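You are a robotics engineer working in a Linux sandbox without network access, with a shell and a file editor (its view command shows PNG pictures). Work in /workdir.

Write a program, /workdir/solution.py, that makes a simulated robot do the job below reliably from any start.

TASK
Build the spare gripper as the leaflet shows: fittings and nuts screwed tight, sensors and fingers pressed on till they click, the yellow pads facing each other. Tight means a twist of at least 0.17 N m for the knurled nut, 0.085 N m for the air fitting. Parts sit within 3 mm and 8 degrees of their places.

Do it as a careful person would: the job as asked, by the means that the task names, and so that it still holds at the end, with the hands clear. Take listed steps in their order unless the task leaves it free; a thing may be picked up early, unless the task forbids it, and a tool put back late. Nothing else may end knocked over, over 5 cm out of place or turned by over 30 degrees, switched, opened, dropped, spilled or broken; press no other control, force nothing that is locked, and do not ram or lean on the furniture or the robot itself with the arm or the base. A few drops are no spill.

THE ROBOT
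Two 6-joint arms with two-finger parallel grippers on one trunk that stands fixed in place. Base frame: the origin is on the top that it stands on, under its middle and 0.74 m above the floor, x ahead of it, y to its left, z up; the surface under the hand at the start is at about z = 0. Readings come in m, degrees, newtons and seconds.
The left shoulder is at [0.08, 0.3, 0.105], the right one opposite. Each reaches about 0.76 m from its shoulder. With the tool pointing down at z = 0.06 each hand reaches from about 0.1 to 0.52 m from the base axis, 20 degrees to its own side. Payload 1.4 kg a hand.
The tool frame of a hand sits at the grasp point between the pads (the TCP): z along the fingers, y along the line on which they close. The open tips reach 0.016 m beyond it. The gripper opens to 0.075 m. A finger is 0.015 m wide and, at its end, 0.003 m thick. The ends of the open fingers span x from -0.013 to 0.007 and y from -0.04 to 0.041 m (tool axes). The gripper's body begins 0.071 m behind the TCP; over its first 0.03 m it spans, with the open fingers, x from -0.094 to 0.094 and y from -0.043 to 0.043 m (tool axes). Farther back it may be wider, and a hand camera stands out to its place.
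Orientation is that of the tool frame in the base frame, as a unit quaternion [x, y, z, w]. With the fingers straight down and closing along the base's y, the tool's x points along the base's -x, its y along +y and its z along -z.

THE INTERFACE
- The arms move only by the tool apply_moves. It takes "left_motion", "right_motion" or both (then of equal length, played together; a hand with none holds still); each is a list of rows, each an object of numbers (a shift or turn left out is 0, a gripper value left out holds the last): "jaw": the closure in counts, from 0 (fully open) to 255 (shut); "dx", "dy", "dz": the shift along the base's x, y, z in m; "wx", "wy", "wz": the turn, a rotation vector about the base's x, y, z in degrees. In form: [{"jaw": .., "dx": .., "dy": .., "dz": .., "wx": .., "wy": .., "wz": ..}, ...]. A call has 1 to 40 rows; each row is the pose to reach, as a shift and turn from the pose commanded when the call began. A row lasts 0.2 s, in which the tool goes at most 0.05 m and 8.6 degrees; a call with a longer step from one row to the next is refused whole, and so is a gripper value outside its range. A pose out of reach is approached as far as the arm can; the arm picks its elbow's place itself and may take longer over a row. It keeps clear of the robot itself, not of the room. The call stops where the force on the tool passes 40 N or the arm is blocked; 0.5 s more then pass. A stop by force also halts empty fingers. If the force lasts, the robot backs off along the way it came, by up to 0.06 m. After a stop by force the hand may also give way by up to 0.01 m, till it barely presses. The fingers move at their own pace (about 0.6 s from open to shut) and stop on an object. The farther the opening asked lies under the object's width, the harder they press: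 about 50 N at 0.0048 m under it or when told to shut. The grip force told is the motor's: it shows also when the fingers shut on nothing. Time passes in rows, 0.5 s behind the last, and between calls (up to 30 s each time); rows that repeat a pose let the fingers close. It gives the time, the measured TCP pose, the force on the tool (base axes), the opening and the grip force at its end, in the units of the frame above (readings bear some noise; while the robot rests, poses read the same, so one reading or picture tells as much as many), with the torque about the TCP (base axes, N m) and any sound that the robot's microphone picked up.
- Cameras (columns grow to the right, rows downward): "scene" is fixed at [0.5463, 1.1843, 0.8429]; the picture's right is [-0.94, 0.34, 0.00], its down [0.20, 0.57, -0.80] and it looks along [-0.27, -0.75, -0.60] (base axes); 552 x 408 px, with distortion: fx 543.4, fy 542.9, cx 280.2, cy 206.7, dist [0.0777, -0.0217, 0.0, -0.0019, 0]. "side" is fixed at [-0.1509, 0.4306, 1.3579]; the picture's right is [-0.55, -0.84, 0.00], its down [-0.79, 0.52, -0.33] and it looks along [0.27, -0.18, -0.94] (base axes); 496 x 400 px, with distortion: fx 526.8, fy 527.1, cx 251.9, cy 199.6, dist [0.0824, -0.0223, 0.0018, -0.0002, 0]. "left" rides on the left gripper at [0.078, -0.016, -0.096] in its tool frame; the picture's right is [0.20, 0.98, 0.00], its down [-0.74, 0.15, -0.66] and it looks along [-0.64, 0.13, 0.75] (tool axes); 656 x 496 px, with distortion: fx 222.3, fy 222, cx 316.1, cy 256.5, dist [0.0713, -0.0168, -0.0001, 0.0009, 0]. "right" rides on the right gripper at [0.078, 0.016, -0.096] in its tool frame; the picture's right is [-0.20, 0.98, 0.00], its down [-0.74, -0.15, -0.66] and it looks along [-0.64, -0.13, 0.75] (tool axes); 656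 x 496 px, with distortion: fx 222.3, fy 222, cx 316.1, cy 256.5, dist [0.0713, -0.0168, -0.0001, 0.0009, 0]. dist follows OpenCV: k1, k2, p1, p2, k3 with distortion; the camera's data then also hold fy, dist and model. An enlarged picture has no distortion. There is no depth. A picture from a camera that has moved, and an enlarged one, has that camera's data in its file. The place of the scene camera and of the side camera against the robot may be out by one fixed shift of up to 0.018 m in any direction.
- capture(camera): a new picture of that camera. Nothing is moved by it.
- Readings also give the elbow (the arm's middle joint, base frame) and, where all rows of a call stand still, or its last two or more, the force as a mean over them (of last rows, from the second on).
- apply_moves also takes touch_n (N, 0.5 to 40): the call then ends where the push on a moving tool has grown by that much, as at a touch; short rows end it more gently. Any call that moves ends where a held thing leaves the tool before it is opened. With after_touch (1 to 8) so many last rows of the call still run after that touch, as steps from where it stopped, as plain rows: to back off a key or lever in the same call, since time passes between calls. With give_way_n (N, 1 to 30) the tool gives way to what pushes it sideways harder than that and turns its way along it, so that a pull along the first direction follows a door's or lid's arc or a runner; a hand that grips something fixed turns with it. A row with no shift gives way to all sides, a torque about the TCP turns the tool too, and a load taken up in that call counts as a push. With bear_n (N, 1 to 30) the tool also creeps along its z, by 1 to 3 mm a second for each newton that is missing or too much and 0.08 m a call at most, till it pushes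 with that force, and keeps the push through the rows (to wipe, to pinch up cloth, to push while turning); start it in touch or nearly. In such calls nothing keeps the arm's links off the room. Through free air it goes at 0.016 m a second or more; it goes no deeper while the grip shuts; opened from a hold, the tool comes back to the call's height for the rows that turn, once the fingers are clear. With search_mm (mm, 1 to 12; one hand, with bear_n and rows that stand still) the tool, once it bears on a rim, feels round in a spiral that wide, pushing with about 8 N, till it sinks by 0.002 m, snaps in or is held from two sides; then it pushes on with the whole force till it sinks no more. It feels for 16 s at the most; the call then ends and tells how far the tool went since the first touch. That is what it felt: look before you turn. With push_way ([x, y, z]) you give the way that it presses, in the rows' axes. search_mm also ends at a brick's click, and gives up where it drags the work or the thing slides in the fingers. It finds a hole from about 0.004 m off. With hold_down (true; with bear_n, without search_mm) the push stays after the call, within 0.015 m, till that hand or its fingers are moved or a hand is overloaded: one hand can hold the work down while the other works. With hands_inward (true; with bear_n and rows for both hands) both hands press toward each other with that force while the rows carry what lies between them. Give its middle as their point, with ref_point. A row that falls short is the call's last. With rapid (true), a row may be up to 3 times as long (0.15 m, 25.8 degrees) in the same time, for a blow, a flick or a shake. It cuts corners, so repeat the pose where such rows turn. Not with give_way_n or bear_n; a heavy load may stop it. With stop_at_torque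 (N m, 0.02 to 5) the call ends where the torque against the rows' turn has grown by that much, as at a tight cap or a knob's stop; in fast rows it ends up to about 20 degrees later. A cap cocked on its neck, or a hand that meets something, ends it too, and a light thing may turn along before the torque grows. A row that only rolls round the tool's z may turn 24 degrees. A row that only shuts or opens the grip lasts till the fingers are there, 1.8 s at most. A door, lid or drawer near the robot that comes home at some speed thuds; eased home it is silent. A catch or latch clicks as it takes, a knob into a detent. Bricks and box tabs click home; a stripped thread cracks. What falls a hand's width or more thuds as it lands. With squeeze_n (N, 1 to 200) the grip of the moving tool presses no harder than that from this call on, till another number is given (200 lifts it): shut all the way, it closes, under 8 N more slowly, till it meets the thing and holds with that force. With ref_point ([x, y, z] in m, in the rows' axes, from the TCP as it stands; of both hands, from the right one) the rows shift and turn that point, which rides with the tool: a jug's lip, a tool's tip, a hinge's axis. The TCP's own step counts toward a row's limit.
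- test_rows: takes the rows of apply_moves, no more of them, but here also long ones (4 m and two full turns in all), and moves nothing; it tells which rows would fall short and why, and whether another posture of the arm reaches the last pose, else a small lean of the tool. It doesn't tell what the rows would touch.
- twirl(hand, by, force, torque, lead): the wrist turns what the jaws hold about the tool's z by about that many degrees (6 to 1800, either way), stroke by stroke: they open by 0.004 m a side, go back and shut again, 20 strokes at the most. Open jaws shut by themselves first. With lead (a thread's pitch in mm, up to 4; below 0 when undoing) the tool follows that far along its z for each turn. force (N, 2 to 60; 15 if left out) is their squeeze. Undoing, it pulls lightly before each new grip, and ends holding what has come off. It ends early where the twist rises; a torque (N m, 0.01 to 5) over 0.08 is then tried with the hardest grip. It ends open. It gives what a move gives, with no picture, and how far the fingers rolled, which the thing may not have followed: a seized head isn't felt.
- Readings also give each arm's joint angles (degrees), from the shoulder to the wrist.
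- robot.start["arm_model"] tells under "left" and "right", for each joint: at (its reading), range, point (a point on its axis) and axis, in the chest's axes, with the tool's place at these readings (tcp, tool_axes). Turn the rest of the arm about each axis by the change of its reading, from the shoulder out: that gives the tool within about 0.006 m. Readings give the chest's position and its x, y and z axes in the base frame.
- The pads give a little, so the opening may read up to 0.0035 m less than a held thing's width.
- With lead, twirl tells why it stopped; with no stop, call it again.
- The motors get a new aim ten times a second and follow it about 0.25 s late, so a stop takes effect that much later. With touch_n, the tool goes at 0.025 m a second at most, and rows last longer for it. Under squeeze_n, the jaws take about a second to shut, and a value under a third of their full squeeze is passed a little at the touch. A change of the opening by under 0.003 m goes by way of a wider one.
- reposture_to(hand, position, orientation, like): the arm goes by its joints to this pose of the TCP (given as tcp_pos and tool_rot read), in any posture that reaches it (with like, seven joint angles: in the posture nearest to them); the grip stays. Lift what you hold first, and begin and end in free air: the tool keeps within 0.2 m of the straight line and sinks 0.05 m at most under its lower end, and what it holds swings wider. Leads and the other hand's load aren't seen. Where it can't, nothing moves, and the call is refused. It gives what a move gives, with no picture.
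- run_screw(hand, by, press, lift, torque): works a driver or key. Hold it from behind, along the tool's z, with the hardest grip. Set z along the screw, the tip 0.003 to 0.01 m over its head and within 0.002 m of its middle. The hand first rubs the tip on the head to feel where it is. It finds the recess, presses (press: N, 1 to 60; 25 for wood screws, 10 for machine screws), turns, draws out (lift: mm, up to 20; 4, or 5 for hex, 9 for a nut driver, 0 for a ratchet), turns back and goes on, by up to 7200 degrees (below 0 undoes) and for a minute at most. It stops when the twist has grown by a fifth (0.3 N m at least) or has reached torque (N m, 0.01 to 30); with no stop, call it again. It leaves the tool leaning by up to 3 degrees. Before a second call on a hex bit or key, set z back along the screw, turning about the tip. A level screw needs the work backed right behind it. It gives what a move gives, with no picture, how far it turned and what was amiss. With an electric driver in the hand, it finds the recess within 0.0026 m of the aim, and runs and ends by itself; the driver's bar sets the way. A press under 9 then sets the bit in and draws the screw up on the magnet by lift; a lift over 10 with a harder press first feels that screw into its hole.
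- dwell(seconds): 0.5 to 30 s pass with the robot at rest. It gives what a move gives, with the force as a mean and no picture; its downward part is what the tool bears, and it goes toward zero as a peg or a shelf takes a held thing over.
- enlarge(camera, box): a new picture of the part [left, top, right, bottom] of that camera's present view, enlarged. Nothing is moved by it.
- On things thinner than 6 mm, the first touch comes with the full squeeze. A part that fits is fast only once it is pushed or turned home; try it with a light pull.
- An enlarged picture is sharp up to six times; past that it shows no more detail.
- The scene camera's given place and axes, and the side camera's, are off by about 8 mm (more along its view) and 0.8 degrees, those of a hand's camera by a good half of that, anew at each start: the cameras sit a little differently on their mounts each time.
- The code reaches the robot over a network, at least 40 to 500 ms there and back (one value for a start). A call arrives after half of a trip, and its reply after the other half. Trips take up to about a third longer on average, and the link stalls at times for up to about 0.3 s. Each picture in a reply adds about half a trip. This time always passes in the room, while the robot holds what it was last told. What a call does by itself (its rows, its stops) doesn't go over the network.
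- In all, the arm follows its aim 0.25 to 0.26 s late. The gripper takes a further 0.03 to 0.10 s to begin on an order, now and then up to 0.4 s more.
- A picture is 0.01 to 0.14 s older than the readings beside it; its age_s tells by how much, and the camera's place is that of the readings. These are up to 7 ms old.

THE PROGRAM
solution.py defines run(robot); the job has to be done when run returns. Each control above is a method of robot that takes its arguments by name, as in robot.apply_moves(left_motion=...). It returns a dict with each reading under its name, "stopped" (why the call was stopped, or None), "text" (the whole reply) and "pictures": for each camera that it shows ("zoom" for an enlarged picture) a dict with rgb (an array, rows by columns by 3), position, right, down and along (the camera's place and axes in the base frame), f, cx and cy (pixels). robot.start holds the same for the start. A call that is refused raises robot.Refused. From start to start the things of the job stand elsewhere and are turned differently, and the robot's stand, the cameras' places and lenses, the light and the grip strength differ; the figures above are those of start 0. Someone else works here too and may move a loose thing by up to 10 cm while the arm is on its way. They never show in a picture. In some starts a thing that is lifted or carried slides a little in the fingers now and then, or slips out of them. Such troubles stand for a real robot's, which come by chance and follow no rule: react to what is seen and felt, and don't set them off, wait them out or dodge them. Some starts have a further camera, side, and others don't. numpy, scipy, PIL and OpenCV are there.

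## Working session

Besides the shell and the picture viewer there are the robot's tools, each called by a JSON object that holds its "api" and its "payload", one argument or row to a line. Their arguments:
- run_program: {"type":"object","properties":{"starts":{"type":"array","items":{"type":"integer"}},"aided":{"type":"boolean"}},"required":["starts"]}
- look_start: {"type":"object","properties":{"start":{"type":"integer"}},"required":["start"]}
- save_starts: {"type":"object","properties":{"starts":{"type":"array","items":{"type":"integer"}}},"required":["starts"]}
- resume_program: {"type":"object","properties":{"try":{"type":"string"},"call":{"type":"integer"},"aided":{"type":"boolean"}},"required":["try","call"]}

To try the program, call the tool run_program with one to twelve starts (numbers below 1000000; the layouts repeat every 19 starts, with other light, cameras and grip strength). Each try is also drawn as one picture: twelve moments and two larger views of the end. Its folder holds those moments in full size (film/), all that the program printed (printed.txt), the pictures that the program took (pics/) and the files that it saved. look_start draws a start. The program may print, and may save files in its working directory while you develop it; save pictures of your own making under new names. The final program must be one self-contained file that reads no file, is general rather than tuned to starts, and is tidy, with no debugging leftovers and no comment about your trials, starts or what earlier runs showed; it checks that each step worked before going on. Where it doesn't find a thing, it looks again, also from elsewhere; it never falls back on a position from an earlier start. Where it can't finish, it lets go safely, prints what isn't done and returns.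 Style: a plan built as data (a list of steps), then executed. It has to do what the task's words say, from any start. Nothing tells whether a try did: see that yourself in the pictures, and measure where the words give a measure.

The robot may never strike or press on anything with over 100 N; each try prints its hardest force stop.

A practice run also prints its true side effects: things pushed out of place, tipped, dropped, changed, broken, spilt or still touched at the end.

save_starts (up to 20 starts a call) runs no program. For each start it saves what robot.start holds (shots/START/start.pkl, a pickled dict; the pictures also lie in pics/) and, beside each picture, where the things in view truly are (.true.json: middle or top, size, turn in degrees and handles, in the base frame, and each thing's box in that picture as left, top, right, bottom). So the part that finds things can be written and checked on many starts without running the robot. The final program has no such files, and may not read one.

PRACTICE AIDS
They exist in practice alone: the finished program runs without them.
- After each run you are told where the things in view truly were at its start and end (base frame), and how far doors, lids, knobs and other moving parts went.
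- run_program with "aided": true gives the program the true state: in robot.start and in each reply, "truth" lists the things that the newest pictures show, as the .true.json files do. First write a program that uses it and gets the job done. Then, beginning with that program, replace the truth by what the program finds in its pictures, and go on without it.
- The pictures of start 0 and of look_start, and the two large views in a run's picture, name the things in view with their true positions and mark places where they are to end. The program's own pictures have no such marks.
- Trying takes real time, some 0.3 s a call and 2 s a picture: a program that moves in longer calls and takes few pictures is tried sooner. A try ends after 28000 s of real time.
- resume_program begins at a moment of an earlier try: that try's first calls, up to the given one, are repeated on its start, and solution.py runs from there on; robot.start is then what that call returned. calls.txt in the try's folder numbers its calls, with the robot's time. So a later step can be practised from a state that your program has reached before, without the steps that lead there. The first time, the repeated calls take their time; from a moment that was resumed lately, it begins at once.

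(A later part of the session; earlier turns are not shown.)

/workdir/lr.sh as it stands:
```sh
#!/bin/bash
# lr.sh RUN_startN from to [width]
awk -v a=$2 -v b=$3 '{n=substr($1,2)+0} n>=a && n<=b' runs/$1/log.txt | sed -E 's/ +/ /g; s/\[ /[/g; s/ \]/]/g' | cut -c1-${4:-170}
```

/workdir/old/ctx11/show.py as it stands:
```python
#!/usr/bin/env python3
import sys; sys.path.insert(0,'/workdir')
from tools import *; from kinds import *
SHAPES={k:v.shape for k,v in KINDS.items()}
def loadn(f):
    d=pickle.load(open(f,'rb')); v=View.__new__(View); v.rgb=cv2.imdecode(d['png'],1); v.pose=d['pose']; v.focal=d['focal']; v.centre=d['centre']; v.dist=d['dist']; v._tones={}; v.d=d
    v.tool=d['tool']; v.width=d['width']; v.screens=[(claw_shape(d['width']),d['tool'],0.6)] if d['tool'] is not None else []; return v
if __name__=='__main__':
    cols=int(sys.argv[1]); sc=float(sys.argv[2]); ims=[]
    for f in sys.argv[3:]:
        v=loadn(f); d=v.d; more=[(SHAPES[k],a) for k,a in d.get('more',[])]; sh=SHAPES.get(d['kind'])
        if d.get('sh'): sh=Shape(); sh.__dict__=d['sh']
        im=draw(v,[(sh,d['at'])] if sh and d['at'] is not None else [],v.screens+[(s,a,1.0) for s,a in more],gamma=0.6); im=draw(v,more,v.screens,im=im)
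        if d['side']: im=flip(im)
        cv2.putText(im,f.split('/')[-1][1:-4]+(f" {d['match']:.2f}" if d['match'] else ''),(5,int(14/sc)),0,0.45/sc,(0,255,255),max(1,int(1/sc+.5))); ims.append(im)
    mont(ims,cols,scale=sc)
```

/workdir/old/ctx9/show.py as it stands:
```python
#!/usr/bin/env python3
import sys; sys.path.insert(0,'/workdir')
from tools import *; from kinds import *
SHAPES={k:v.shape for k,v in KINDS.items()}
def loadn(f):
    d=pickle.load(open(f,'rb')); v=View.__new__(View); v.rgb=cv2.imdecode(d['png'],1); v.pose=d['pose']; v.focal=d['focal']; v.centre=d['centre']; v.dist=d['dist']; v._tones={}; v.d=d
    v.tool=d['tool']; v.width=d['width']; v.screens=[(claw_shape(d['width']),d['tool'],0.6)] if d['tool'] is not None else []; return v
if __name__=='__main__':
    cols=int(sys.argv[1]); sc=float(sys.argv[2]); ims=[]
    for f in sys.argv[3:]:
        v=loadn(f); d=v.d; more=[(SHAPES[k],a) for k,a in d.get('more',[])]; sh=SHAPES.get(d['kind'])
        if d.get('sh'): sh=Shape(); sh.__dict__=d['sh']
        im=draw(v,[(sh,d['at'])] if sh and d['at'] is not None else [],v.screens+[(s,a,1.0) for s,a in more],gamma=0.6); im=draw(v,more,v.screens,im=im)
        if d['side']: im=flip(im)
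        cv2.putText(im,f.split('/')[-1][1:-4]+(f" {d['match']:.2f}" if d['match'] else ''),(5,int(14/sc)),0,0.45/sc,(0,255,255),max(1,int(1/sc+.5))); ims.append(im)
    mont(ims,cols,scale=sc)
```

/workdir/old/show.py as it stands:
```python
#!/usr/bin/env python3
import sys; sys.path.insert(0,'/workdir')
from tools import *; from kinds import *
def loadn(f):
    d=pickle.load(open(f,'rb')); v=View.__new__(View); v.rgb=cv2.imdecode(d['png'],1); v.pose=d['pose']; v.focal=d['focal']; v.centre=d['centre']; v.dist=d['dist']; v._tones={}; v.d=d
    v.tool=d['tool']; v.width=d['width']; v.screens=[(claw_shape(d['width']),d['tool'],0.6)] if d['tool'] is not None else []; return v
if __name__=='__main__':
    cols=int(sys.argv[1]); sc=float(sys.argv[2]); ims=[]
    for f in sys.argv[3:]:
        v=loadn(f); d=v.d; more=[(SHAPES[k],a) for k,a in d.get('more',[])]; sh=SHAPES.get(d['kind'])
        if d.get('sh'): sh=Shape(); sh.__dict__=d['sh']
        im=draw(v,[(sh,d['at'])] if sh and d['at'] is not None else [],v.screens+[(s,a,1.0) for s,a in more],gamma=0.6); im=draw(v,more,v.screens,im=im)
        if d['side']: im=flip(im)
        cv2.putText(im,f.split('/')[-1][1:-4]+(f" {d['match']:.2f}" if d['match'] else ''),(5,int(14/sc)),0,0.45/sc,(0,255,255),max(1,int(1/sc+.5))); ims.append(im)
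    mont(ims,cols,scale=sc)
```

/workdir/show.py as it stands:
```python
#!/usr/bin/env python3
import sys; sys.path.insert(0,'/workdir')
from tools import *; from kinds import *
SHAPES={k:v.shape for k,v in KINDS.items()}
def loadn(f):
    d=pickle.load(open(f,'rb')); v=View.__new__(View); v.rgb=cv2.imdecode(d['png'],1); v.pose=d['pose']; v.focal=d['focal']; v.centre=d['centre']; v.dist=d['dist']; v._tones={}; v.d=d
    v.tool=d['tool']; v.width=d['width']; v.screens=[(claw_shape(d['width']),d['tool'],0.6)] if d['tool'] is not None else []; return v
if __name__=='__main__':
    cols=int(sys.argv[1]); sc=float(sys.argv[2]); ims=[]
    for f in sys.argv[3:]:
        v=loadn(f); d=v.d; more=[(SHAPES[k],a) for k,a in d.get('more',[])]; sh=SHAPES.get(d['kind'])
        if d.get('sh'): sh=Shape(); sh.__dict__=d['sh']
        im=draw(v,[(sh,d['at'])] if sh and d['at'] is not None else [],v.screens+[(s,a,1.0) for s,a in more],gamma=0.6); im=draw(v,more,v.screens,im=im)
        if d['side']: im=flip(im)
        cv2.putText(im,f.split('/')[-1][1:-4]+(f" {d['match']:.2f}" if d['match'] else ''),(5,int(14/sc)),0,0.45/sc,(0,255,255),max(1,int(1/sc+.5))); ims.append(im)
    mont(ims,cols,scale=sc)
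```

```bash
cd /workdir; for s in 340 341 342 343 344 345 346 347; do echo "## $s"; grep -E "MODE|=====|INJECT now|INJECT doubt|rummage|TROUBLE|FAILED|VERDICT|found .* [1-9] \[|STOP" runs/039_start$s/log.txt | cut -c1-210; done
```

```text
## 340
[40 79s] found finger 1 [151.35 411.73  10.28] -6 0.64 true [-0.3 -0.7] yaw -6.0 tilt 86
[46 112s] MODE (2, 3) (4, 5, 7)
[46 112s] ===== pinion cpu 60
[79 151s] ===== first toothed jaw cpu 63
[143 212s] ===== second toothed jaw cpu 68
[157 230s] INJECT now [([243.0, 215.0, 30.0], 93.0, 0), ([258.0, 206.0, 44.0], 93.0, 0), ([232.0, 230.0, 44.0], -86.0, 62)]
[157 230s] TROUBLE the rack has left the fingers in ['mount', 'fetch', 'approach', 'travel', 'swing']
[207 380s] rummage rack (368, 346) -> [466.37 263.18   6.77] 140 1.06 true [-208.4  -57.2] yaw 93.0 tilt 0
[207 380s] found rack 3 [466.37 263.18   6.77] 84 1.06 true [-208.4  -57.2] yaw 93.0 tilt 0
[207 380s] TROUBLE the rack isn't where it was in ['mount', 'fetch', 'pick', 'plan_route']
[247 508s] rummage rack (368, 346) -> [460.28 238.17   8.82] 136 1.0 true [-202.3  -32.2] yaw 93.0 tilt 0
[247 508s] found rack 3 [460.28 238.17   8.82] 74 1.0 true [-202.3  -32.2] yaw 93.0 tilt 0
[247 508s] TROUBLE the rack isn't where it was in ['mount', 'fetch', 'pick', 'plan_route']
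[289 636s] rummage rack (368, 346) -> [457.17 252.45  15.9 ] 148 1.13 true [-199.2  -46.5] yaw 93.0 tilt 0
[289 636s] found rack 3 [457.17 252.45  15.9 ] -28 1.13 true [-199.2  -46.5] yaw 93.0 tilt 0
[289 636s] TROUBLE the rack isn't where it was in ['mount', 'fetch', 'pick', 'plan_route']
[327 756s] rummage rack (368, 346) -> [454.4  270.52  37.05] 26 1.03 true [-196.4  -64.5] yaw 93.0 tilt 0
[327 756s] found rack 3 [454.4  270.52  37.05] 87 1.03 true [-196.4  -64.5] yaw 93.0 tilt 0
[329 789s] TROUBLE the rack isn't where it was in ['mount', 'fetch', 'pick', 'see']
[369 895s] rummage rack (368, 346) -> [460.86 296.36  23.7 ] 148 1.12 true [-202.9  -90.4] yaw 93.0 tilt 0
[369 895s] found rack 3 [460.86 296.36  23.7 ] -138 1.12 true [-202.9  -90.4] yaw 93.0 tilt 0
[369 895s] TROUBLE the rack isn't where it was in ['mount', 'fetch', 'pick', 'plan_route']
[411 1027s] rummage rack (368, 346) -> [467.93 377.86  29.15] 155 1.09 true [-270.9    1.1] yaw 180.0 tilt 0
[411 1027s] found rack 3 [467.93 377.86  29.15] 157 1.09 true [-270.9    1.1] yaw 180.0 tilt 0
[411 1027s] TROUBLE the rack isn't where it was in ['mount', 'fetch', 'pick', 'plan_route']
[449 1156s] rummage rack (368, 346) -> [474.61 397.78   7.27] 154 1.08 true [-277.6  -18.8] yaw 180.0 tilt 0
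[449 1156s] found rack 3 [474.61 397.78   7.27] 45 1.08 true [-277.6  -18.8] yaw 180.0 tilt 0
[449 1156s] TROUBLE the rack isn't where it was in ['mount', 'fetch', 'pick', 'plan_route']
[487 1263s] rummage rack (368, 346) -> [462.86 355.1   21.08] 156 0.97 true [-204.9 -149.1] yaw 93.0 tilt 0
[487 1263s] found rack 3 [462.86 355.1   21.08] -149 0.97 true [-204.9 -149.1] yaw 93.0 tilt 0
[487 1263s] TROUBLE the rack isn't where it was in ['mount', 'fetch', 'pick', 'plan_route']
[523 1377s] rummage rack (368, 346) -> [456.64 252.45  25.27] 150 1.08 true [-198.6  -46.5] yaw 93.0 tilt 0
[523 1377s] found rack 3 [456.64 252.45  25.27] -171 1.08 true [-198.6  -46.5] yaw 93.0 tilt 0
[523 1377s] TROUBLE the rack isn't where it was in ['mount', 'fetch', 'pick', 'plan_route']
[563 1505s] rummage rack (368, 346) -> [463.63 280.71   9.62] 149 1.07 true [-205.6  -74.7] yaw 93.0 tilt 0
[563 1505s] found rack 3 [463.63 280.71   9.62] -174 1.07 true [-205.6  -74.7] yaw 93.0 tilt 0
[563 1505s] TROUBLE the rack isn't where it was in ['mount', 'fetch', 'pick', 'plan_route']
[605 1634s] rummage rack (368, 346) -> [460.   240.21   9.48] 150 0.96 true [-202.   -34.2] yaw 93.0 tilt 0
[605 1634s] found rack 3 [460.   240.21   9.48] -30 0.96 true [-202.   -34.2] yaw 93.0 tilt 0
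[605 1634s] TROUBLE the rack isn't where it was in ['mount', 'fetch', 'pick', 'plan_route']
[605 1634s] FAILED Hopeless('the second toothed jaw went wrong too often') ['run:2442', 'carry_out:2326']
[609 1668s] VERDICT pin,[0.2,0.5,0.,]y47t0 rac,[0.2,0.2,0.,]y0t0 rac,[,5.6,-9.5,,2.,]y1t62 dow,[-242.4,,,91.6,,-26.,]y164t0 cov,[,123.3,-134.1,,-26.,]y177t0
## 341
[38 47s] MODE (2, 3) (4, 5, 7)
[38 47s] ===== pinion cpu 36
[110 143s] INJECT doubt
[110 143s] TROUBLE injected doubt in ['mount', 'check']
[135 169s] ===== first toothed jaw cpu 40
[177 207s] INJECT doubt
[177 207s] TROUBLE injected doubt in ['mount', 'check']
[216 241s] ===== second toothed jaw cpu 46
[230 257s] INJECT now [([367.0, 90.0, 30.0], -179.0, 0), ([373.0, 124.0, 56.0], 18.0, 0), ([377.0, 105.0, 44.0], -179.0, 0)]
[230 257s] TROUBLE the rack has left the fingers in ['mount', 'fetch', 'approach', 'travel', 'swing']
[284 407s] rummage rack (367, 91) -> [373.22 124.38  56.39] 0 0.79 true [-0.2 -0.4] yaw 18.0 tilt 0
[298 465s] rummage rack (350, 116) -> [373.14 124.57  56.76] 2 0.79 true [-0.1 -0.6] yaw 18.0 tilt 0
[396 769s] rummage rack (367, 91) -> [372.71 124.43  56.55] 4 0.76 true [ 0.3 -0.4] yaw 18.0 tilt 0
[410 831s] rummage rack (350, 116) -> [372.84 124.44  56.21] 1 0.81 true [ 0.2 -0.4] yaw 18.0 tilt 0
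[447 954s] FAILED Hopeless("the rack can't be found") ['run:2442', 'carry_out:2315', 'mount:2284', 'require:1607', 'search:1623']
[449 961s] VERDICT pin,[1.1,0.5,0.,]y153t0 rac,[-0.3,-0.1,,0.,]y0t0 rac,[-20.3,-34.5,,,0.,]y-180t0 dow,[-220.3,,182.1,,-26.,]y21t0 cov,[-104.5,-260.7,,-26.,]y99t0
## 342
[47 112s] MODE () (0, 2, 3)
[47 112s] ===== first air fitting cpu 63
[63 133s] INJECT now [([363.0, 182.0, 30.0], -91.0, 0), ([311.0, 157.0, 52.0], -138.0, 0), ([526.0, -66.0, 18.0], 160.0, 0)]
[63 133s] TROUBLE the fitting has left the fingers in ['mount', 'fetch', 'approach', 'travel', 'swing']
[103 224s] rummage fitting (403, -71) -> [296.39 -63.48  20.23] 43 0.46 true [-45.4 167.5] yaw -146.0 tilt 0
[117 282s] rummage fitting (364, 182) -> [312.39 157.97  52.79] 4 1.08 true [-1.4 -1. ] yaw -138.0 tilt 0
[117 282s] found fitting 2 [312.39 157.97  52.79] 38 1.08 true [-1.4 -1. ] yaw -138.0 tilt 0
[181 405s] STOP left stopped in row 3 (left hand): the torque grew by the amount asked; the commanded pose is now the measured one
[185 409s] INJECT doubt
[185 409s] TROUBLE injected doubt in ['mount', 'check']
[196 420s] STOP left stopped in row 2 (left hand): the torque grew by the amount asked; the commanded pose is now the measured one
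[201 423s] ===== pinion cpu 177
[216 440s] INJECT now [([365.0, 176.0, 30.0], -100.0, 0), ([354.0, 186.0, 35.0], -145.0, 100)]
[216 440s] TROUBLE the pinion has left the fingers in ['mount', 'fetch', 'approach', 'travel', 'swing']
[258 538s] rummage pinion (403, -71) -> [294.79 -59.9    9.69] 147 0.62 true [  0.2 117.9] yaw 160.0 tilt 0
[272 599s] rummage pinion (365, 176) -> [354.83 185.42  34.54] 96 0.92 true [-0.8  0.6] yaw -145.0 tilt 100
[272 599s] found pinion 3 [354.83 185.42  34.54] 63 0.92 true [-0.8  0.6] yaw -145.0 tilt 100
[280 638s] TROUBLE the left hand doesn't get to its place in ['mount', 'fetch', 'pick', 'settle']
[293 658s] STOP left stops so far: 1, the hardest at 43 N | stopped in row 1 (left hand): the force on the tool passed its limit at 43 N (the readings are from after the stop); the commanded pose is now the mea
[295 659s] TROUBLE the left hand doesn't get to its place in ['mount', 'fetch', 'pick', 'settle']
[300 672s] TROUBLE the pinion isn't where it was in ['mount', 'fetch', 'pick', 'see']
[341 760s] rummage pinion (403, -71) -> [297.18 -67.63  28.63] 152 0.62 true [ -2.2 125.6] yaw 160.0 tilt 0
[355 825s] rummage pinion (365, 176) -> [354.7  186.07  33.75] 94 0.81 true [-0.7 -0.1] yaw -143.0 tilt 100
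[369 889s] rummage pinion (359, 163) -> [354.84 185.93  34.57] 96 0.78 true [-0.8  0.1] yaw -143.0 tilt 100
[441 1063s] rummage pinion (403, -71) -> [294.69 -69.87  23.5 ] 123 0.55 true [  0.3 127.9] yaw 160.0 tilt 0
[455 1122s] rummage pinion (365, 176) -> [354.75 185.54  33.69] 95 0.8 true [-0.7  0.5] yaw -143.0 tilt 100
[469 1185s] rummage pinion (359, 163) -> [354.32 185.62  35.47] 99 0.79 true [-0.3  0.4] yaw -143.0 tilt 100
[497 1270s] FAILED Hopeless("the pinion can't be found") ['run:2442', 'carry_out:2315', 'mount:2284', 'require:1607', 'search:1623']
[498 1278s] ===== first toothed jaw cpu 555
[513 1292s] INJECT now [([365.0, 176.0, 30.0], -100.0, 0), ([187.0, 452.0, 18.0], -20.0, 0), ([407.0, 212.0, 56.0], -96.0, 0)]
[513 1292s] TROUBLE the rack has left the fingers in ['mount', 'fetch', 'approach', 'travel', 'swing']
[569 1427s] rummage rack (365, 176) -> [403.08  88.21  35.27] 32 0.89 true [-0.1  0.8] yaw -96.0 tilt 32
[569 1427s] found rack 3 [403.08  88.21  35.27] -96 0.89 true [-0.1  0.8] yaw -96.0 tilt 32
[710 1585s] INJECT doubt
[710 1585s] TROUBLE injected doubt in ['mount', 'check']
[743 1617s] TROUBLE the rack isn't where it was in ['mount', 'centre', '__init__']
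[753 1631s] TROUBLE the fingers miss the first toothed jaw in ['mount', 'regrip']
[787 1663s] VERDICT fit,[-0.7,-0.2,,0.,]y-52t0 pin,[,,0.1,-14.7,,-5.,]y-41t100 rac,[-14.7,,-0.8,,,0.,]y-1t19
## 343
[38 59s] MODE (2, 3, 4, 5, 6) (7,)
[38 59s] ===== pinion cpu 36
[73 134s] ===== first toothed jaw cpu 38
[100 171s] ===== second toothed jaw cpu 41
[155 246s] INJECT doubt
[155 246s] TROUBLE injected doubt in ['mount', 'check']
[181 280s] ===== first dowel pin cpu 48
[217 327s] INJECT doubt
[217 327s] TROUBLE injected doubt in ['mount', 'check']
[243 361s] ===== second dowel pin cpu 52
[284 419s] ===== cover cpu 55
[300 445s] STOP left left hand out of reach, approached as far as the arm can: row 1 (row 1: joint 4 at its end (1 is at the shoulder); short by 0.01 m and 0.0 degrees)
[301 445s] INJECT now [([390.0, 30.0, 30.0], -179.0, 0), ([401.0, 86.0, 42.0], 1.0, 0)]
[301 445s] TROUBLE the cover has left the fingers in ['mount', 'fetch', 'approach', 'travel', 'swing']
[302 447s] STOP left left hand out of reach, approached as far as the arm can: row 1 (row 1: joint 4 at its end (1 is at the shoulder); short by 0.006 m and 0.0 degrees)
[345 564s] rummage cover (389, 31) -> [400.21  87.3   41.87] 1 1.42 true [ 0.8 -1.3] yaw 1.0 tilt 0
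[345 564s] found cover 2 [400.21  87.3   41.87] -178 1.42 true [ 0.8 -1.3] yaw 1.0 tilt 0
[375 635s] INJECT doubt
[375 635s] TROUBLE injected doubt in ['mount', 'check']
[399 666s] VERDICT pin,[,0.,,-0.5,,0.,]y-161t0 rac,[,0.7,-1.1,,0.,]y1t0 rac,[0.3,0.1,0.,]y1t0 dow,[0.6,0.2,0.,]y70t0 dow,[,0.5,-1.3,,0.,]y-177t0 cov,[,1.,,-0.5,,0.,]y-179t0
## 344
[40 81s] MODE (3, 4, 7) (8, 10, 12)
[40 81s] ===== first toothed jaw cpu 41
[76 121s] ===== second toothed jaw cpu 44
[115 164s] ===== cover cpu 47
[154 202s] ===== first knurled nut cpu 49
[170 223s] INJECT now [([276.0, 4.0, 30.0], 73.0, 0), ([324.0, 1.0, 47.0], 21.0, 0), ([587.0, -250.0, 9.0], -50.0, 0)]
[170 223s] TROUBLE the nut has left the fingers in ['mount', 'fetch', 'approach', 'travel', 'swing']
[212 315s] rummage nut (277, 5) -> [323.96   0.96  47.99] 2 1.34 true [0. 0.] yaw 21.0 tilt 0
[212 315s] found nut 3 [323.96   0.96  47.99] -62 1.34 true [0. 0.] yaw 21.0 tilt 0
[347 531s] STOP right stopped in row 8 (right hand): the torque grew by the amount asked; the commanded pose is now the measured one
[352 535s] ===== first sensor cpu 127
[368 554s] INJECT now [([277.0, 5.0, 30.0], 72.0, 0), ([263.0, -267.0, 24.0], -92.0, 0), ([219.0, 21.0, 62.0], -36.0, 0)]
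[368 554s] TROUBLE the sensor has left the fingers in ['mount', 'fetch', 'approach', 'travel', 'swing']
[409 641s] rummage sensor (278, 6) -> [220.35  21.94  61.67] 1 1.19 true [-1.4 -0.9] yaw -36.0 tilt 0
[409 641s] found sensor 2 [220.35  21.94  61.67] 32 1.19 true [-1.4 -0.9] yaw -36.0 tilt 0
[411 672s] TROUBLE cannot convert float NaN to integer in ['mount', 'fetch', 'pick']
[445 712s] INJECT doubt
[445 712s] TROUBLE injected doubt in ['mount', 'check']
[461 730s] ===== first finger cpu 192
[475 748s] INJECT now [([277.0, 5.0, 30.0], 72.0, 0), ([239.0, 156.0, 34.0], 162.0, 0), ([306.0, 2.0, 80.0], 87.0, 0)]
[475 748s] TROUBLE the finger has left the fingers in ['mount', 'fetch', 'approach', 'travel', 'swing']
[517 848s] rummage finger (277, 5) -> [386.59 -15.21   8.46] 100 1.19 true [-0.6  1.2] yaw 29.0 tilt 100
[517 848s] found finger 4 [386.59 -15.21   8.46] -149 1.19 true [-0.6  1.2] yaw 29.0 tilt 100
[522 892s] STOP right right hand out of reach, approached as far as the arm can: row 4 (row 4: the arm would meet the other arm; short by 0.012 m and 1.0 degrees)
[524 893s] STOP right right hand out of reach, approached as far as the arm can: row 1 (row 1: the arm would meet the other arm; short by 0.009 m and 1.0 degrees)
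[525 894s] STOP right right hand out of reach, approached as far as the arm can: row 1 (row 1: the arm would meet the other arm; short by 0.01 m and 1.0 degrees)
[526 895s] STOP right right hand out of reach, approached as far as the arm can: row 1 (row 1: the arm would meet the other arm; short by 0.011 m and 1.0 degrees)
[527 895s] STOP right right hand out of reach, approached as far as the arm can: row 1 (row 1: the arm would meet the other arm; short by 0.009 m and 1.0 degrees)
[527 895s] TROUBLE the right hand doesn't get to its place in ['mount', 'fetch', 'pick', 'settle']
[558 933s] VERDICT rac,[1.,,0.2,0.,]y0t0 rac,[1.2,0.8,0.,]y0t0 cov,[1.3,0.,,0.,]y-180t0 nut,[-0.2,,1.2,,0.,]y-13t0 sen,[0.1,0.8,0.,]y-122t0 fin,[1.9,0.9,0.,]y0t0
## 345
[57 138s] MODE (2, 3, 4, 5, 6) (7, 8)
[57 138s] ===== pinion cpu 68
[105 190s] ===== first toothed jaw cpu 70
[112 198s] TROUBLE the rack has left the fingers in ['mount', 'fetch', 'pick', 'shift', 'play']
[113 199s] STOP right stopped in row 2 (right hand): the held thing left the tool; the commanded pose is now the measured one
[158 258s] ===== second toothed jaw cpu 82
[200 299s] INJECT doubt
[200 299s] TROUBLE injected doubt in ['mount', 'check']
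[226 325s] ===== first dowel pin cpu 86
[253 353s] ===== second dowel pin cpu 89
[315 451s] ===== cover cpu 103
[329 470s] INJECT now [([336.0, -96.0, 30.0], -95.0, 0), ([270.0, -18.0, 23.0], -116.0, 47)]
[329 470s] TROUBLE the cover has left the fingers in ['mount', 'fetch', 'approach', 'travel', 'swing']
[344 507s] TROUBLE the cover isn't where it was in ['mount', 'fetch', 'pick', 'see']
[384 600s] rummage cover (352, -274) -> [ 443.53 -164.18   85.68] 21 0.68 true [-173.5  146.2] yaw -116.0 tilt 47
[397 655s] rummage cover (334, -100) -> [269.71 -22.63  24.52] 48 1.1 true [0.3 4.6] yaw -116.0 tilt 47
[397 655s] found cover 2 [269.71 -22.63  24.52] -115 1.1 true [0.3 4.6] yaw -116.0 tilt 47
[397 655s] TROUBLE the cover isn't where it was in ['mount', 'fetch', 'pick', 'plan_route']
[438 774s] rummage cover (352, -274) -> [ 459.84 -165.87   56.33] 53 0.76 true [-189.8  147.9] yaw -116.0 tilt 47
[451 830s] rummage cover (334, -100) -> [259.89 -41.8   23.26] 46 0.92 true [10.1 23.8] yaw -116.0 tilt 47
[451 830s] found cover 2 [259.89 -41.8   23.26] 65 0.92 true [10.1 23.8] yaw -116.0 tilt 47
[451 830s] TROUBLE the cover isn't where it was in ['mount', 'fetch', 'pick', 'plan_route']
[490 941s] rummage cover (352, -274) -> [ 460.47 -172.77   65.37] 61 0.63 true [-190.5  154.8] yaw -116.0 tilt 47
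[503 997s] rummage cover (334, -100) -> [444.24   2.48  44.64] 42 0.85 true [-174.2  -20.5] yaw -116.0 tilt 47
[503 997s] found cover 2 [444.24   2.48  44.64] -51 0.85 true [-174.2  -20.5] yaw -116.0 tilt 47
[505 1031s] TROUBLE the cover isn't where it was in ['mount', 'fetch', 'pick', 'see']
[547 1126s] rummage cover (352, -274) -> [ 433.38 -167.22   41.36] 32 0.51 true [-163.4  149.2] yaw -116.0 tilt 47
[561 1186s] rummage cover (334, -100) -> [269.63 -22.58  23.7 ] 47 0.97 true [0.4 4.6] yaw -116.0 tilt 47
[561 1186s] found cover 2 [269.63 -22.58  23.7 ] 64 0.97 true [0.4 4.6] yaw -116.0 tilt 47
[561 1186s] TROUBLE the cover isn't where it was in ['mount', 'fetch', 'pick', 'plan_route']
[600 1300s] rummage cover (352, -274) -> [ 434.88 -172.81   45.83] 34 0.53 true [-164.9  154.8] yaw -116.0 tilt 47
[613 1358s] rummage cover (334, -100) -> [273.21 -39.04  39.8 ] 38 0.71 true [-3.2 21. ] yaw -116.0 tilt 47
[627 1423s] rummage cover (376, 179) -> [469.85  74.23  28.75] 47 0.81 true [-94.8 104.8] yaw -109.0 tilt 0
[641 1476s] rummage cover (301, -49) -> [295.05 -22.97  33.08] 47 0.66 true [-25.1   5. ] yaw -116.0 tilt 47
[714 1648s] rummage cover (352, -274) -> [ 460.69 -165.61   74.05] 62 0.66 true [-190.7  147.6] yaw -116.0 tilt 47
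[727 1709s] rummage cover (334, -100) -> [290.18 -21.27  48.26] 47 0.87 true [-20.2   3.3] yaw -116.0 tilt 47
[727 1709s] found cover 2 [290.18 -21.27  48.26] 88 0.87 true [-20.2   3.3] yaw -116.0 tilt 47
[727 1709s] TROUBLE the cover isn't where it was in ['mount', 'fetch', 'pick', 'plan_route']
[768 1822s] rummage cover (352, -274) -> [ 454.43 -206.38   72.61] 61 0.75 true [-184.4  188.4] yaw -116.0 tilt 47
[781 1873s] rummage cover (334, -100) -> [292.22 -33.32  52.37] 49 0.62 true [-22.2  15.3] yaw -116.0 tilt 47
[795 1928s] rummage cover (376, 179) -> [475.62  71.97  21.  ] 41 0.79 true [-100.6  107. ] yaw -109.0 tilt 0
[809 1978s] rummage cover (301, -49) -> [284.78 -52.99  22.95] 57 0.79 true [-14.8  35. ] yaw -116.0 tilt 47
[880 2173s] rummage cover (352, -274) -> [ 458.61 -163.97   73.43] 61 0.65 true [-188.6  146. ] yaw -116.0 tilt 47
[893 2229s] rummage cover (334, -100) -> [281.96 -44.88  60.4 ] 81 0.77 true [-12.   26.9] yaw -116.0 tilt 47
[907 2285s] rummage cover (376, 179) -> [470.6   68.81  20.71] 37 0.84 true [-95.6 110.2] yaw -109.0 tilt 0
[907 2285s] found cover 2 [470.6   68.81  20.71] 95 0.84 true [-95.6 110.2] yaw -109.0 tilt 0
[907 2285s] TROUBLE the cover isn't where it was in ['mount', 'fetch', 'pick', 'plan_route']
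[947 2383s] rummage cover (352, -274) -> [ 440.54 -165.61   52.98] 37 0.54 true [-170.5  147.6] yaw -116.0 tilt 47
[961 2452s] rummage cover (334, -100) -> [269.45 -22.01  23.81] 47 0.86 true [0.5 4. ] yaw -116.0 tilt 47
[961 2452s] found cover 2 [269.45 -22.01  23.81] 64 0.86 true [0.5 4. ] yaw -116.0 tilt 47
[961 2452s] TROUBLE the cover isn't where it was in ['mount', 'fetch', 'pick', 'plan_route']
[1002 2568s] rummage cover (352, -274) -> [ 459.53 -177.54   73.02] 40 0.62 true [-189.5  159.5] yaw -116.0 tilt 47
[1015 2623s] rummage cover (334, -100) -> [285.93 -28.48  35.04] 91 0.87 true [-15.9  10.5] yaw -116.0 tilt 47
[1015 2623s] found cover 2 [285.93 -28.48  35.04] -102 0.87 true [-15.9  10.5] yaw -116.0 tilt 47
[1015 2623s] TROUBLE the cover isn't where it was in ['mount', 'fetch', 'pick', 'plan_route']
[1054 2737s] rummage cover (352, -274) -> [ 457.15 -180.95   75.86] 65 0.73 true [-187.2  163. ] yaw -116.0 tilt 47
[1067 2790s] rummage cover (334, -100) -> [279.29 -75.89  73.86] 66 1.07 true [-9.3 57.9] yaw -116.0 tilt 47
[1067 2790s] found cover 2 [279.29 -75.89  73.86] -43 1.07 true [-9.3 57.9] yaw -116.0 tilt 47
[1070 2829s] TROUBLE the cover isn't where it was in ['mount', 'fetch', 'pick', 'see']
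[1110 2926s] rummage cover (352, -274) -> [ 444.93 -163.96   37.69] 39 0.63 true [-174.9  146. ] yaw -116.0 tilt 47
[1123 2973s] rummage cover (334, -100) -> [273.55 -39.14  43.53] 38 0.69 true [-3.5 21.1] yaw -116.0 tilt 47
[1137 3031s] rummage cover (376, 179) -> [476.82  89.89  27.48] 54 0.77 true [-101.8   89.1] yaw -109.0 tilt 0
[1151 3081s] rummage cover (301, -49) -> [297.37  -5.91  37.49] 63 0.86 true [-27.4 -12.1] yaw -116.0 tilt 47
[1151 3081s] found cover 2 [297.37  -5.91  37.49] 46 0.86 true [-27.4 -12.1] yaw -116.0 tilt 47
[1151 3081s] TROUBLE the cover isn't where it was in ['mount', 'fetch', 'pick', 'plan_route']
[1151 3081s] FAILED Hopeless('the cover went wrong too often') ['run:2442', 'carry_out:2326']
[1155 3116s] VERDICT pin,[-0.2,-0.5,,0.,]y-51t0 rac,[,0.3,-0.2,,0.,]y0t0 rac,[,0.4,-0.7,,0.,]y0t0 dow,[,0.5,-0.3,,0.,]y142t0 dow,[,0.1,-0.6,,0.,]y-119t0 cov,[-72.,-75.,-38.]y-21t47 nut,[,,23.6,-124.8,,-46.,]y-1
## 346
[42 101s] MODE (2, 3, 4, 5, 6) (7, 8)
[42 101s] ===== pinion cpu 54
[69 133s] ===== first toothed jaw cpu 56
[112 175s] INJECT doubt
[112 175s] TROUBLE injected doubt in ['mount', 'check']
[133 196s] ===== second toothed jaw cpu 61
[137 203s] STOP right right hand out of reach, approached as far as the arm can: row 1 (row 1: the arm would meet the other arm; short by 0.004 m and 0.0 degrees)
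[139 204s] STOP right right hand out of reach, approached as far as the arm can: row 1 (row 1: the arm would meet the other arm; short by 0.011 m and 0.0 degrees)
[140 205s] STOP right right hand out of reach, approached as far as the arm can: row 1 (row 1: the arm would meet the other arm; short by 0.011 m and 0.0 degrees)
[141 206s] STOP right right hand out of reach, approached as far as the arm can: row 1 (row 1: the arm would meet the other arm; short by 0.011 m and 0.0 degrees)
[141 206s] TROUBLE the right hand doesn't get to its place in ['mount', 'fetch', 'pick', 'settle']
[147 216s] STOP right right hand out of reach, approached as far as the arm can: row 1 (row 1: the arm would meet the other arm; short by 0.003 m and 0.0 degrees)
[149 217s] STOP right right hand out of reach, approached as far as the arm can: row 1 (row 1: the arm would meet the other arm; short by 0.011 m and 0.0 degrees)
[150 218s] STOP right right hand out of reach, approached as far as the arm can: row 1 (row 1: the arm would meet the other arm; short by 0.011 m and 0.0 degrees)
[151 219s] STOP right right hand out of reach, approached as far as the arm can: row 1 (row 1: the arm would meet the other arm; short by 0.011 m and 0.0 degrees)
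[151 219s] TROUBLE the right hand doesn't get to its place in ['mount', 'fetch', 'pick', 'settle']
[201 280s] ===== first dowel pin cpu 69
[230 314s] ===== second dowel pin cpu 72
[258 344s] INJECT doubt
[258 344s] TROUBLE injected doubt in ['mount', 'check']
[283 367s] ===== cover cpu 75
[296 381s] TROUBLE the cover has left the fingers in ['mount', 'fetch', 'pick', 'line', 'shift', 'play']
[297 382s] STOP right stopped in row 2 (right hand): the held thing left the tool; the commanded pose is now the measured one
[323 425s] INJECT now [([294.0, -209.0, 30.0], 169.0, 0), ([299.0, -178.0, 56.0], 176.0, 31)]
[323 425s] TROUBLE the cover has left the fingers in ['mount', 'fetch', 'approach', 'travel', 'swing']
[363 512s] rummage cover (303, -422) -> [ 410.58 -315.27   20.98] 42 0.67 true [-111.6  137.3] yaw 176.0 tilt 31
[376 569s] rummage cover (294, -213) -> [ 299.71 -179.49   55.37] 31 1.29 true [-0.7  1.5] yaw 176.0 tilt 31
[376 569s] found cover 2 [ 299.71 -179.49   55.37] 176 1.29 true [-0.7  1.5] yaw 176.0 tilt 31
[424 652s] INJECT doubt
[424 652s] TROUBLE injected doubt in ['mount', 'check']
[449 674s] ===== first knurled nut cpu 186
[464 691s] INJECT now [([294.0, -209.0, 30.0], 169.0, 0), ([283.0, -247.0, 47.0], 26.0, 3), ([151.0, -267.0, 9.0], -161.0, 0)]
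[464 691s] TROUBLE the nut has left the fingers in ['mount', 'fetch', 'approach', 'travel', 'swing']
[504 775s] rummage nut (303, -422) -> [ 358.36 -473.48    7.99] 92 0.43 true [ 28.6 106.5] yaw -61.0 tilt 0
[517 831s] rummage nut (294, -211) -> [ 283.02 -249.84   47.68] 5 1.07 true [-0.   2.8] yaw 26.0 tilt 3
[517 831s] found nut 3 [ 283.02 -249.84   47.68] 42 1.07 true [-0.   2.8] yaw 26.0 tilt 3
[520 869s] TROUBLE cannot convert float NaN to integer in ['mount', 'fetch', 'pick']
[524 878s] TROUBLE cannot convert float NaN to integer in ['mount', 'fetch', 'pick']
[528 885s] TROUBLE cannot convert float NaN to integer in ['mount', 'fetch', 'pick']
[532 891s] TROUBLE cannot convert float NaN to integer in ['mount', 'fetch', 'pick']
[536 898s] TROUBLE cannot convert float NaN to integer in ['mount', 'fetch', 'pick']
[540 906s] TROUBLE cannot convert float NaN to integer in ['mount', 'fetch', 'pick']
[548 921s] TROUBLE cannot convert float NaN to integer in ['mount', 'fetch', 'pick']
[559 936s] TROUBLE there is no clear way for the right arm in ['mount', 'fetch', 'set_down', 'approach', 'travel']
[715 1154s] STOP right stopped in row 4 (right hand): the torque grew by the amount asked; the commanded pose is now the measured one
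[719 1158s] INJECT doubt
[719 1158s] TROUBLE injected doubt in ['mount', 'check']
[730 1169s] STOP right stopped in row 3 (right hand): the torque grew by the amount asked; the commanded pose is now the measured one
[736 1173s] VERDICT pin,[0.4,0.6,0.,]y-36t0 rac,[-0.2,,0.3,,0.,]y0t0 rac,[0.9,1.,,0.,]y1t0 dow,[0.4,1.1,0.,]y-32t0 dow,[0.3,0.2,0.,]y6t0 cov,[,0.6,-0.3,,0.,]y1t0 nut,[-0.2,,0.5,,0.,]y49t0
## 347
[43 96s] MODE (3, 4, 7) (8, 10, 12)
[43 96s] ===== first toothed jaw cpu 48
[53 111s] TROUBLE the rack has left the fingers in ['mount', 'fetch', 'pick', 'line', 'shift', 'play']
[54 112s] STOP left stopped in row 2 (left hand): the held thing left the tool; the commanded pose is now the measured one
[96 176s] ===== second toothed jaw cpu 57
[129 210s] ===== cover cpu 60
[160 244s] INJECT doubt
[160 244s] TROUBLE injected doubt in ['mount', 'check']
[182 268s] ===== first knurled nut cpu 63
[198 286s] INJECT now [([381.0, 201.0, 30.0], 72.0, 0), ([342.0, -207.0, 9.0], 6.0, 0), ([333.0, 211.0, 47.0], 161.0, 0)]
[198 286s] TROUBLE the nut has left the fingers in ['mount', 'fetch', 'approach', 'travel', 'swing']
[240 381s] rummage nut (380, 205) -> [332.07 215.48  47.26] 4 1.22 true [ 0.9 -4.5] yaw 161.0 tilt 0
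[240 381s] found nut 3 [332.07 215.48  47.26] 118 1.22 true [ 0.9 -4.5] yaw 161.0 tilt 0
[242 414s] TROUBLE cannot convert float NaN to integer in ['mount', 'fetch', 'pick']
[421 638s] STOP left stopped in row 3 (left hand): the torque grew by the amount asked; the commanded pose is now the measured one
[426 642s] ===== first sensor cpu 142
[440 661s] INJECT now [([379.0, 203.0, 30.0], 75.0, 0), ([412.0, 161.0, 62.0], 91.0, 0), ([323.0, -115.0, 24.0], -119.0, 0)]
[440 661s] TROUBLE the sensor has left the fingers in ['mount', 'fetch', 'approach', 'travel', 'swing']
[480 757s] rummage sensor (381, 207) -> [413.77 164.86  61.7 ] 3 1.16 true [-1.8 -3.9] yaw 91.0 tilt 0
[480 757s] found sensor 2 [413.77 164.86  61.7 ] -166 1.16 true [-1.8 -3.9] yaw 91.0 tilt 0
[482 789s] TROUBLE cannot convert float NaN to integer in ['mount', 'fetch', 'pick']
[521 836s] INJECT doubt
[521 836s] TROUBLE injected doubt in ['mount', 'check']
[539 853s] ===== first finger cpu 202
[553 870s] INJECT now [([379.0, 203.0, 30.0], 75.0, 0), ([176.0, 326.0, 34.0], 69.0, 0), ([390.0, 285.0, 98.0], 91.0, 0)]
[553 870s] TROUBLE the finger has left the fingers in ['mount', 'fetch', 'approach', 'travel', 'swing']
[591 974s] rummage finger (381, 207) -> [405.11 235.66  53.89] 101 1.16 true [-2.1 -5.7] yaw -105.0 tilt 100
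[591 974s] found finger 4 [405.11 235.66  53.89] 82 1.16 true [-2.1 -5.7] yaw -105.0 tilt 100
[619 1035s] VERDICT rac,[,0.5,-0.3,,0.,]y0t0 rac,[,0.3,-0.4,,0.,]y-0t0 cov,[0.2,0.7,0.,]y180t0 nut,[,0.1,-0.6,,0.,]y167t0 sen,[-0.2,-0.4,,0.,]y-13t0 fin,[1.2,0.5,0.,]y0t0
```

```bash
cd /workdir && ./lr.sh 039_start344 515 535 | cut -c1-200; ./lr.sh 039_start346 133 160 | cut -c1-200; grep -l "would meet the other arm" runs/03[0-9]_*/log.txt | wc -l; ls runs/03[0-9]_*/log.txt | wc -l; grep -c "would meet the other arm" runs/03[0-9]_*/log.txt | grep -v ":0"; ls runs/039_start340/n020[5-7]* runs/039_start340/n0327*
```

```text
[515 846s] travel left 1 13.3 [278.39 33.88 132.72]
[517 848s] rummage finger (277, 5) -> [386.59 -15.21 8.46] 100 1.19 true [-0.6 1.2] yaw 29.0 tilt 100
[517 848s] found finger 4 [386.59 -15.21 8.46] -149 1.19 true [-0.6 1.2] yaw 29.0 tilt 100
[517 848s] travel left 1 13.7 [225. 320. 165.]
[518 883s] travel right 1 6.9 [238.34 149.26 105.]
[520 889s] see finger [-1.05 2.1 -1.12 0.17 -0.71 -1.46] 0.79 0.78
[520 889s] route right 12.9 lean 0 None
[520 889s] eased [-0. 0. 0. 0. 0. 0.]
[522 892s] STOP right right hand out of reach, approached as far as the arm can: row 4 (row 4: the arm would meet the other arm; short by 0.012 m and 1.0 degrees)
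[523 892s] see finger [-0.5 0.09 0.01 0.07 -0.69 0.29] 0.69 0.73
[524 893s] STOP right right hand out of reach, approached as far as the arm can: row 1 (row 1: the arm would meet the other arm; short by 0.009 m and 1.0 degrees)
[525 894s] STOP right right hand out of reach, approached as far as the arm can: row 1 (row 1: the arm would meet the other arm; short by 0.01 m and 1.0 degrees)
[526 895s] STOP right right hand out of reach, approached as far as the arm can: row 1 (row 1: the arm would meet the other arm; short by 0.011 m and 1.0 degrees)
[527 895s] STOP right right hand out of reach, approached as far as the arm can: row 1 (row 1: the arm would meet the other arm; short by 0.009 m and 1.0 degrees)
[527 895s] stuck [-0.11 0.17 -12.19 -1.36 0.38 0.42] 1 [0.2 -0.2 -0.7]
[527 895s] TROUBLE the right hand doesn't get to its place in ['mount', 'fetch', 'pick', 'settle']
[529 898s] travel right 4 2.0 [225. -320. 165.]
[530 906s] travel left 1 7.3 [233.52 151.99 104.06]
[532 908s] see finger [0.18 -2.51 -0.98 -0.06 -0.6 1.24] 0.81 0.86
[532 908s] route left 14.9 lean 25 None
[532 908s] eased [0. 0. -0. -0. -0. 0.]
[535 911s] see finger [-0.05 1.25 0.29 -0.01 -0.12 -0.35] 0.74 0.67
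[133 196s] housing [0.48 -0.89 0.19 0.02 0.11 -0.16] 0.67
[133 196s] CHECK rack [-0.35 -0.39 0.42] 0.69 TRUE [-0.5 0.4 0.] yaw 1 tilt 0 H [0.294, -0.209] 169.0
[133 196s] ===== second toothed jaw cpu 61
[133 196s] CHECKPOINT 4
[133 196s] travel right 1 1.9 [216.3 163.08 84.06]
[135 200s] see rack [0.07 1.87 0.77 1.16 0.02 -0.63] 0.56 0.64
[135 200s] route right 10.2 lean 25 None
[135 200s] eased [0. 0. 0. 0. 0. 0.]
[137 203s] STOP right right hand out of reach, approached as far as the arm can: row 1 (row 1: the arm would meet the other arm; short by 0.004 m and 0.0 degrees)
[138 203s] see rack [-1.12 -0.74 1.06 0.58 -0.19 0.19] 0.5 0.59
[139 204s] STOP right right hand out of reach, approached as far as the arm can: row 1 (row 1: the arm would meet the other arm; short by 0.011 m and 0.0 degrees)
[140 205s] STOP right right hand out of reach, approached as far as the arm can: row 1 (row 1: the arm would meet the other arm; short by 0.011 m and 0.0 degrees)
[141 206s] STOP right right hand out of reach, approached as far as the arm can: row 1 (row 1: the arm would meet the other arm; short by 0.011 m and 0.0 degrees)
[141 206s] stuck [-0.56 1.03 -23.51 -0.04 0.35 0.04] 2 [0.6 1.5 -0.4]
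[141 206s] TROUBLE the right hand doesn't get to its place in ['mount', 'fetch', 'pick', 'settle']
[143 208s] travel right 2 1.5 [209.35 166.72 84.06]
[145 214s] see rack [-2.43 -0.34 1.14 0.25 -0.13 0.06] 0.61 0.7
[145 214s] route right 15.4 lean 25 None
[145 214s] eased [0. 0. 0. 0. 0. 0.]
[147 216s] STOP right right hand out of reach, approached as far as the arm can: row 1 (row 1: the arm would meet the other arm; short by 0.003 m and 0.0 degrees)
[148 216s] see rack [-0.28 -0.01 0.79 0.45 -0.5 0.04] 0.61 0.69
[149 217s] STOP right right hand out of reach, approached as far as the arm can: row 1 (row 1: the arm would meet the other arm; short by 0.011 m and 0.0 degrees)
[150 218s] STOP right right hand out of reach, approached as far as the arm can: row 1 (row 1: the arm would meet the other arm; short by 0.011 m and 0.0 degrees)
[151 219s] STOP right right hand out of reach, approached as far as the arm can: row 1 (row 1: the arm would meet the other arm; short by 0.011 m and 0.0 degrees)
[151 219s] stuck [0.97 -0.22 -22.82 0.02 0.01 0.21] 2 [1.1 1.3 0.6]
[151 219s] TROUBLE the right hand doesn't get to its place in ['mount', 'fetch', 'pick', 'settle']
[153 221s] travel right 2 0.2 [225. -320. 165.]
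[154 227s] travel left 1 17.9 [212.07 169.14 85.]
[156 229s] see rack [1.61 -1.37 -0.51 0.41 -0.28 0.16] 0.56 0.69
[156 229s] route left 22.8 lean 0 [190. 60. 0.]
[156 229s] eased [0. 0. 0. 0. 0. 0.]
[159 232s] see rack [0.38 -0.42 0.15 -1.11 -0.98 0.47] 0.52 0.63
[159 232s] at grasp [0.36 0.43 -1.33 0.11 -0.18 0.47] true [-0.9 1.] yaw 32.0 tilt 0
[160 233s] gripped p [213.34 167.22 40.91] lag [-0.1 0. 0.3] f [1.2 -0.3 0.5] tq [0.04 0.04 -0.01] w 8.2 g 54 
6
83
runs/030_start137/log.txt:6
runs/031_start156/log.txt:12
runs/034_start212/log.txt:5
runs/036_start308/log.txt:9
runs/039_start344/log.txt:5
runs/039_start346/log.txt:8
runs/039_start340/n0207_over58.pkl
runs/039_start340/n0207_over59.pkl
runs/039_start340/n0207_over60.pkl
runs/039_start340/n0207_over61.pkl
runs/039_start340/n0207_over62.pkl
runs/039_start340/n0207_over63.pkl
runs/039_start340/n0327_over112.pkl
runs/039_start340/n0327_over113.pkl
runs/039_start340/n0327_over114.pkl
runs/039_start340/n0327_over115.pkl
runs/039_start340/n0327_over116.pkl
runs/039_start340/n0327_over117.pkl
```

```bash
cd /workdir && ./show.py 3 0.6 runs/039_start340/n0207_over*.pkl
```

```text
(no output)
```

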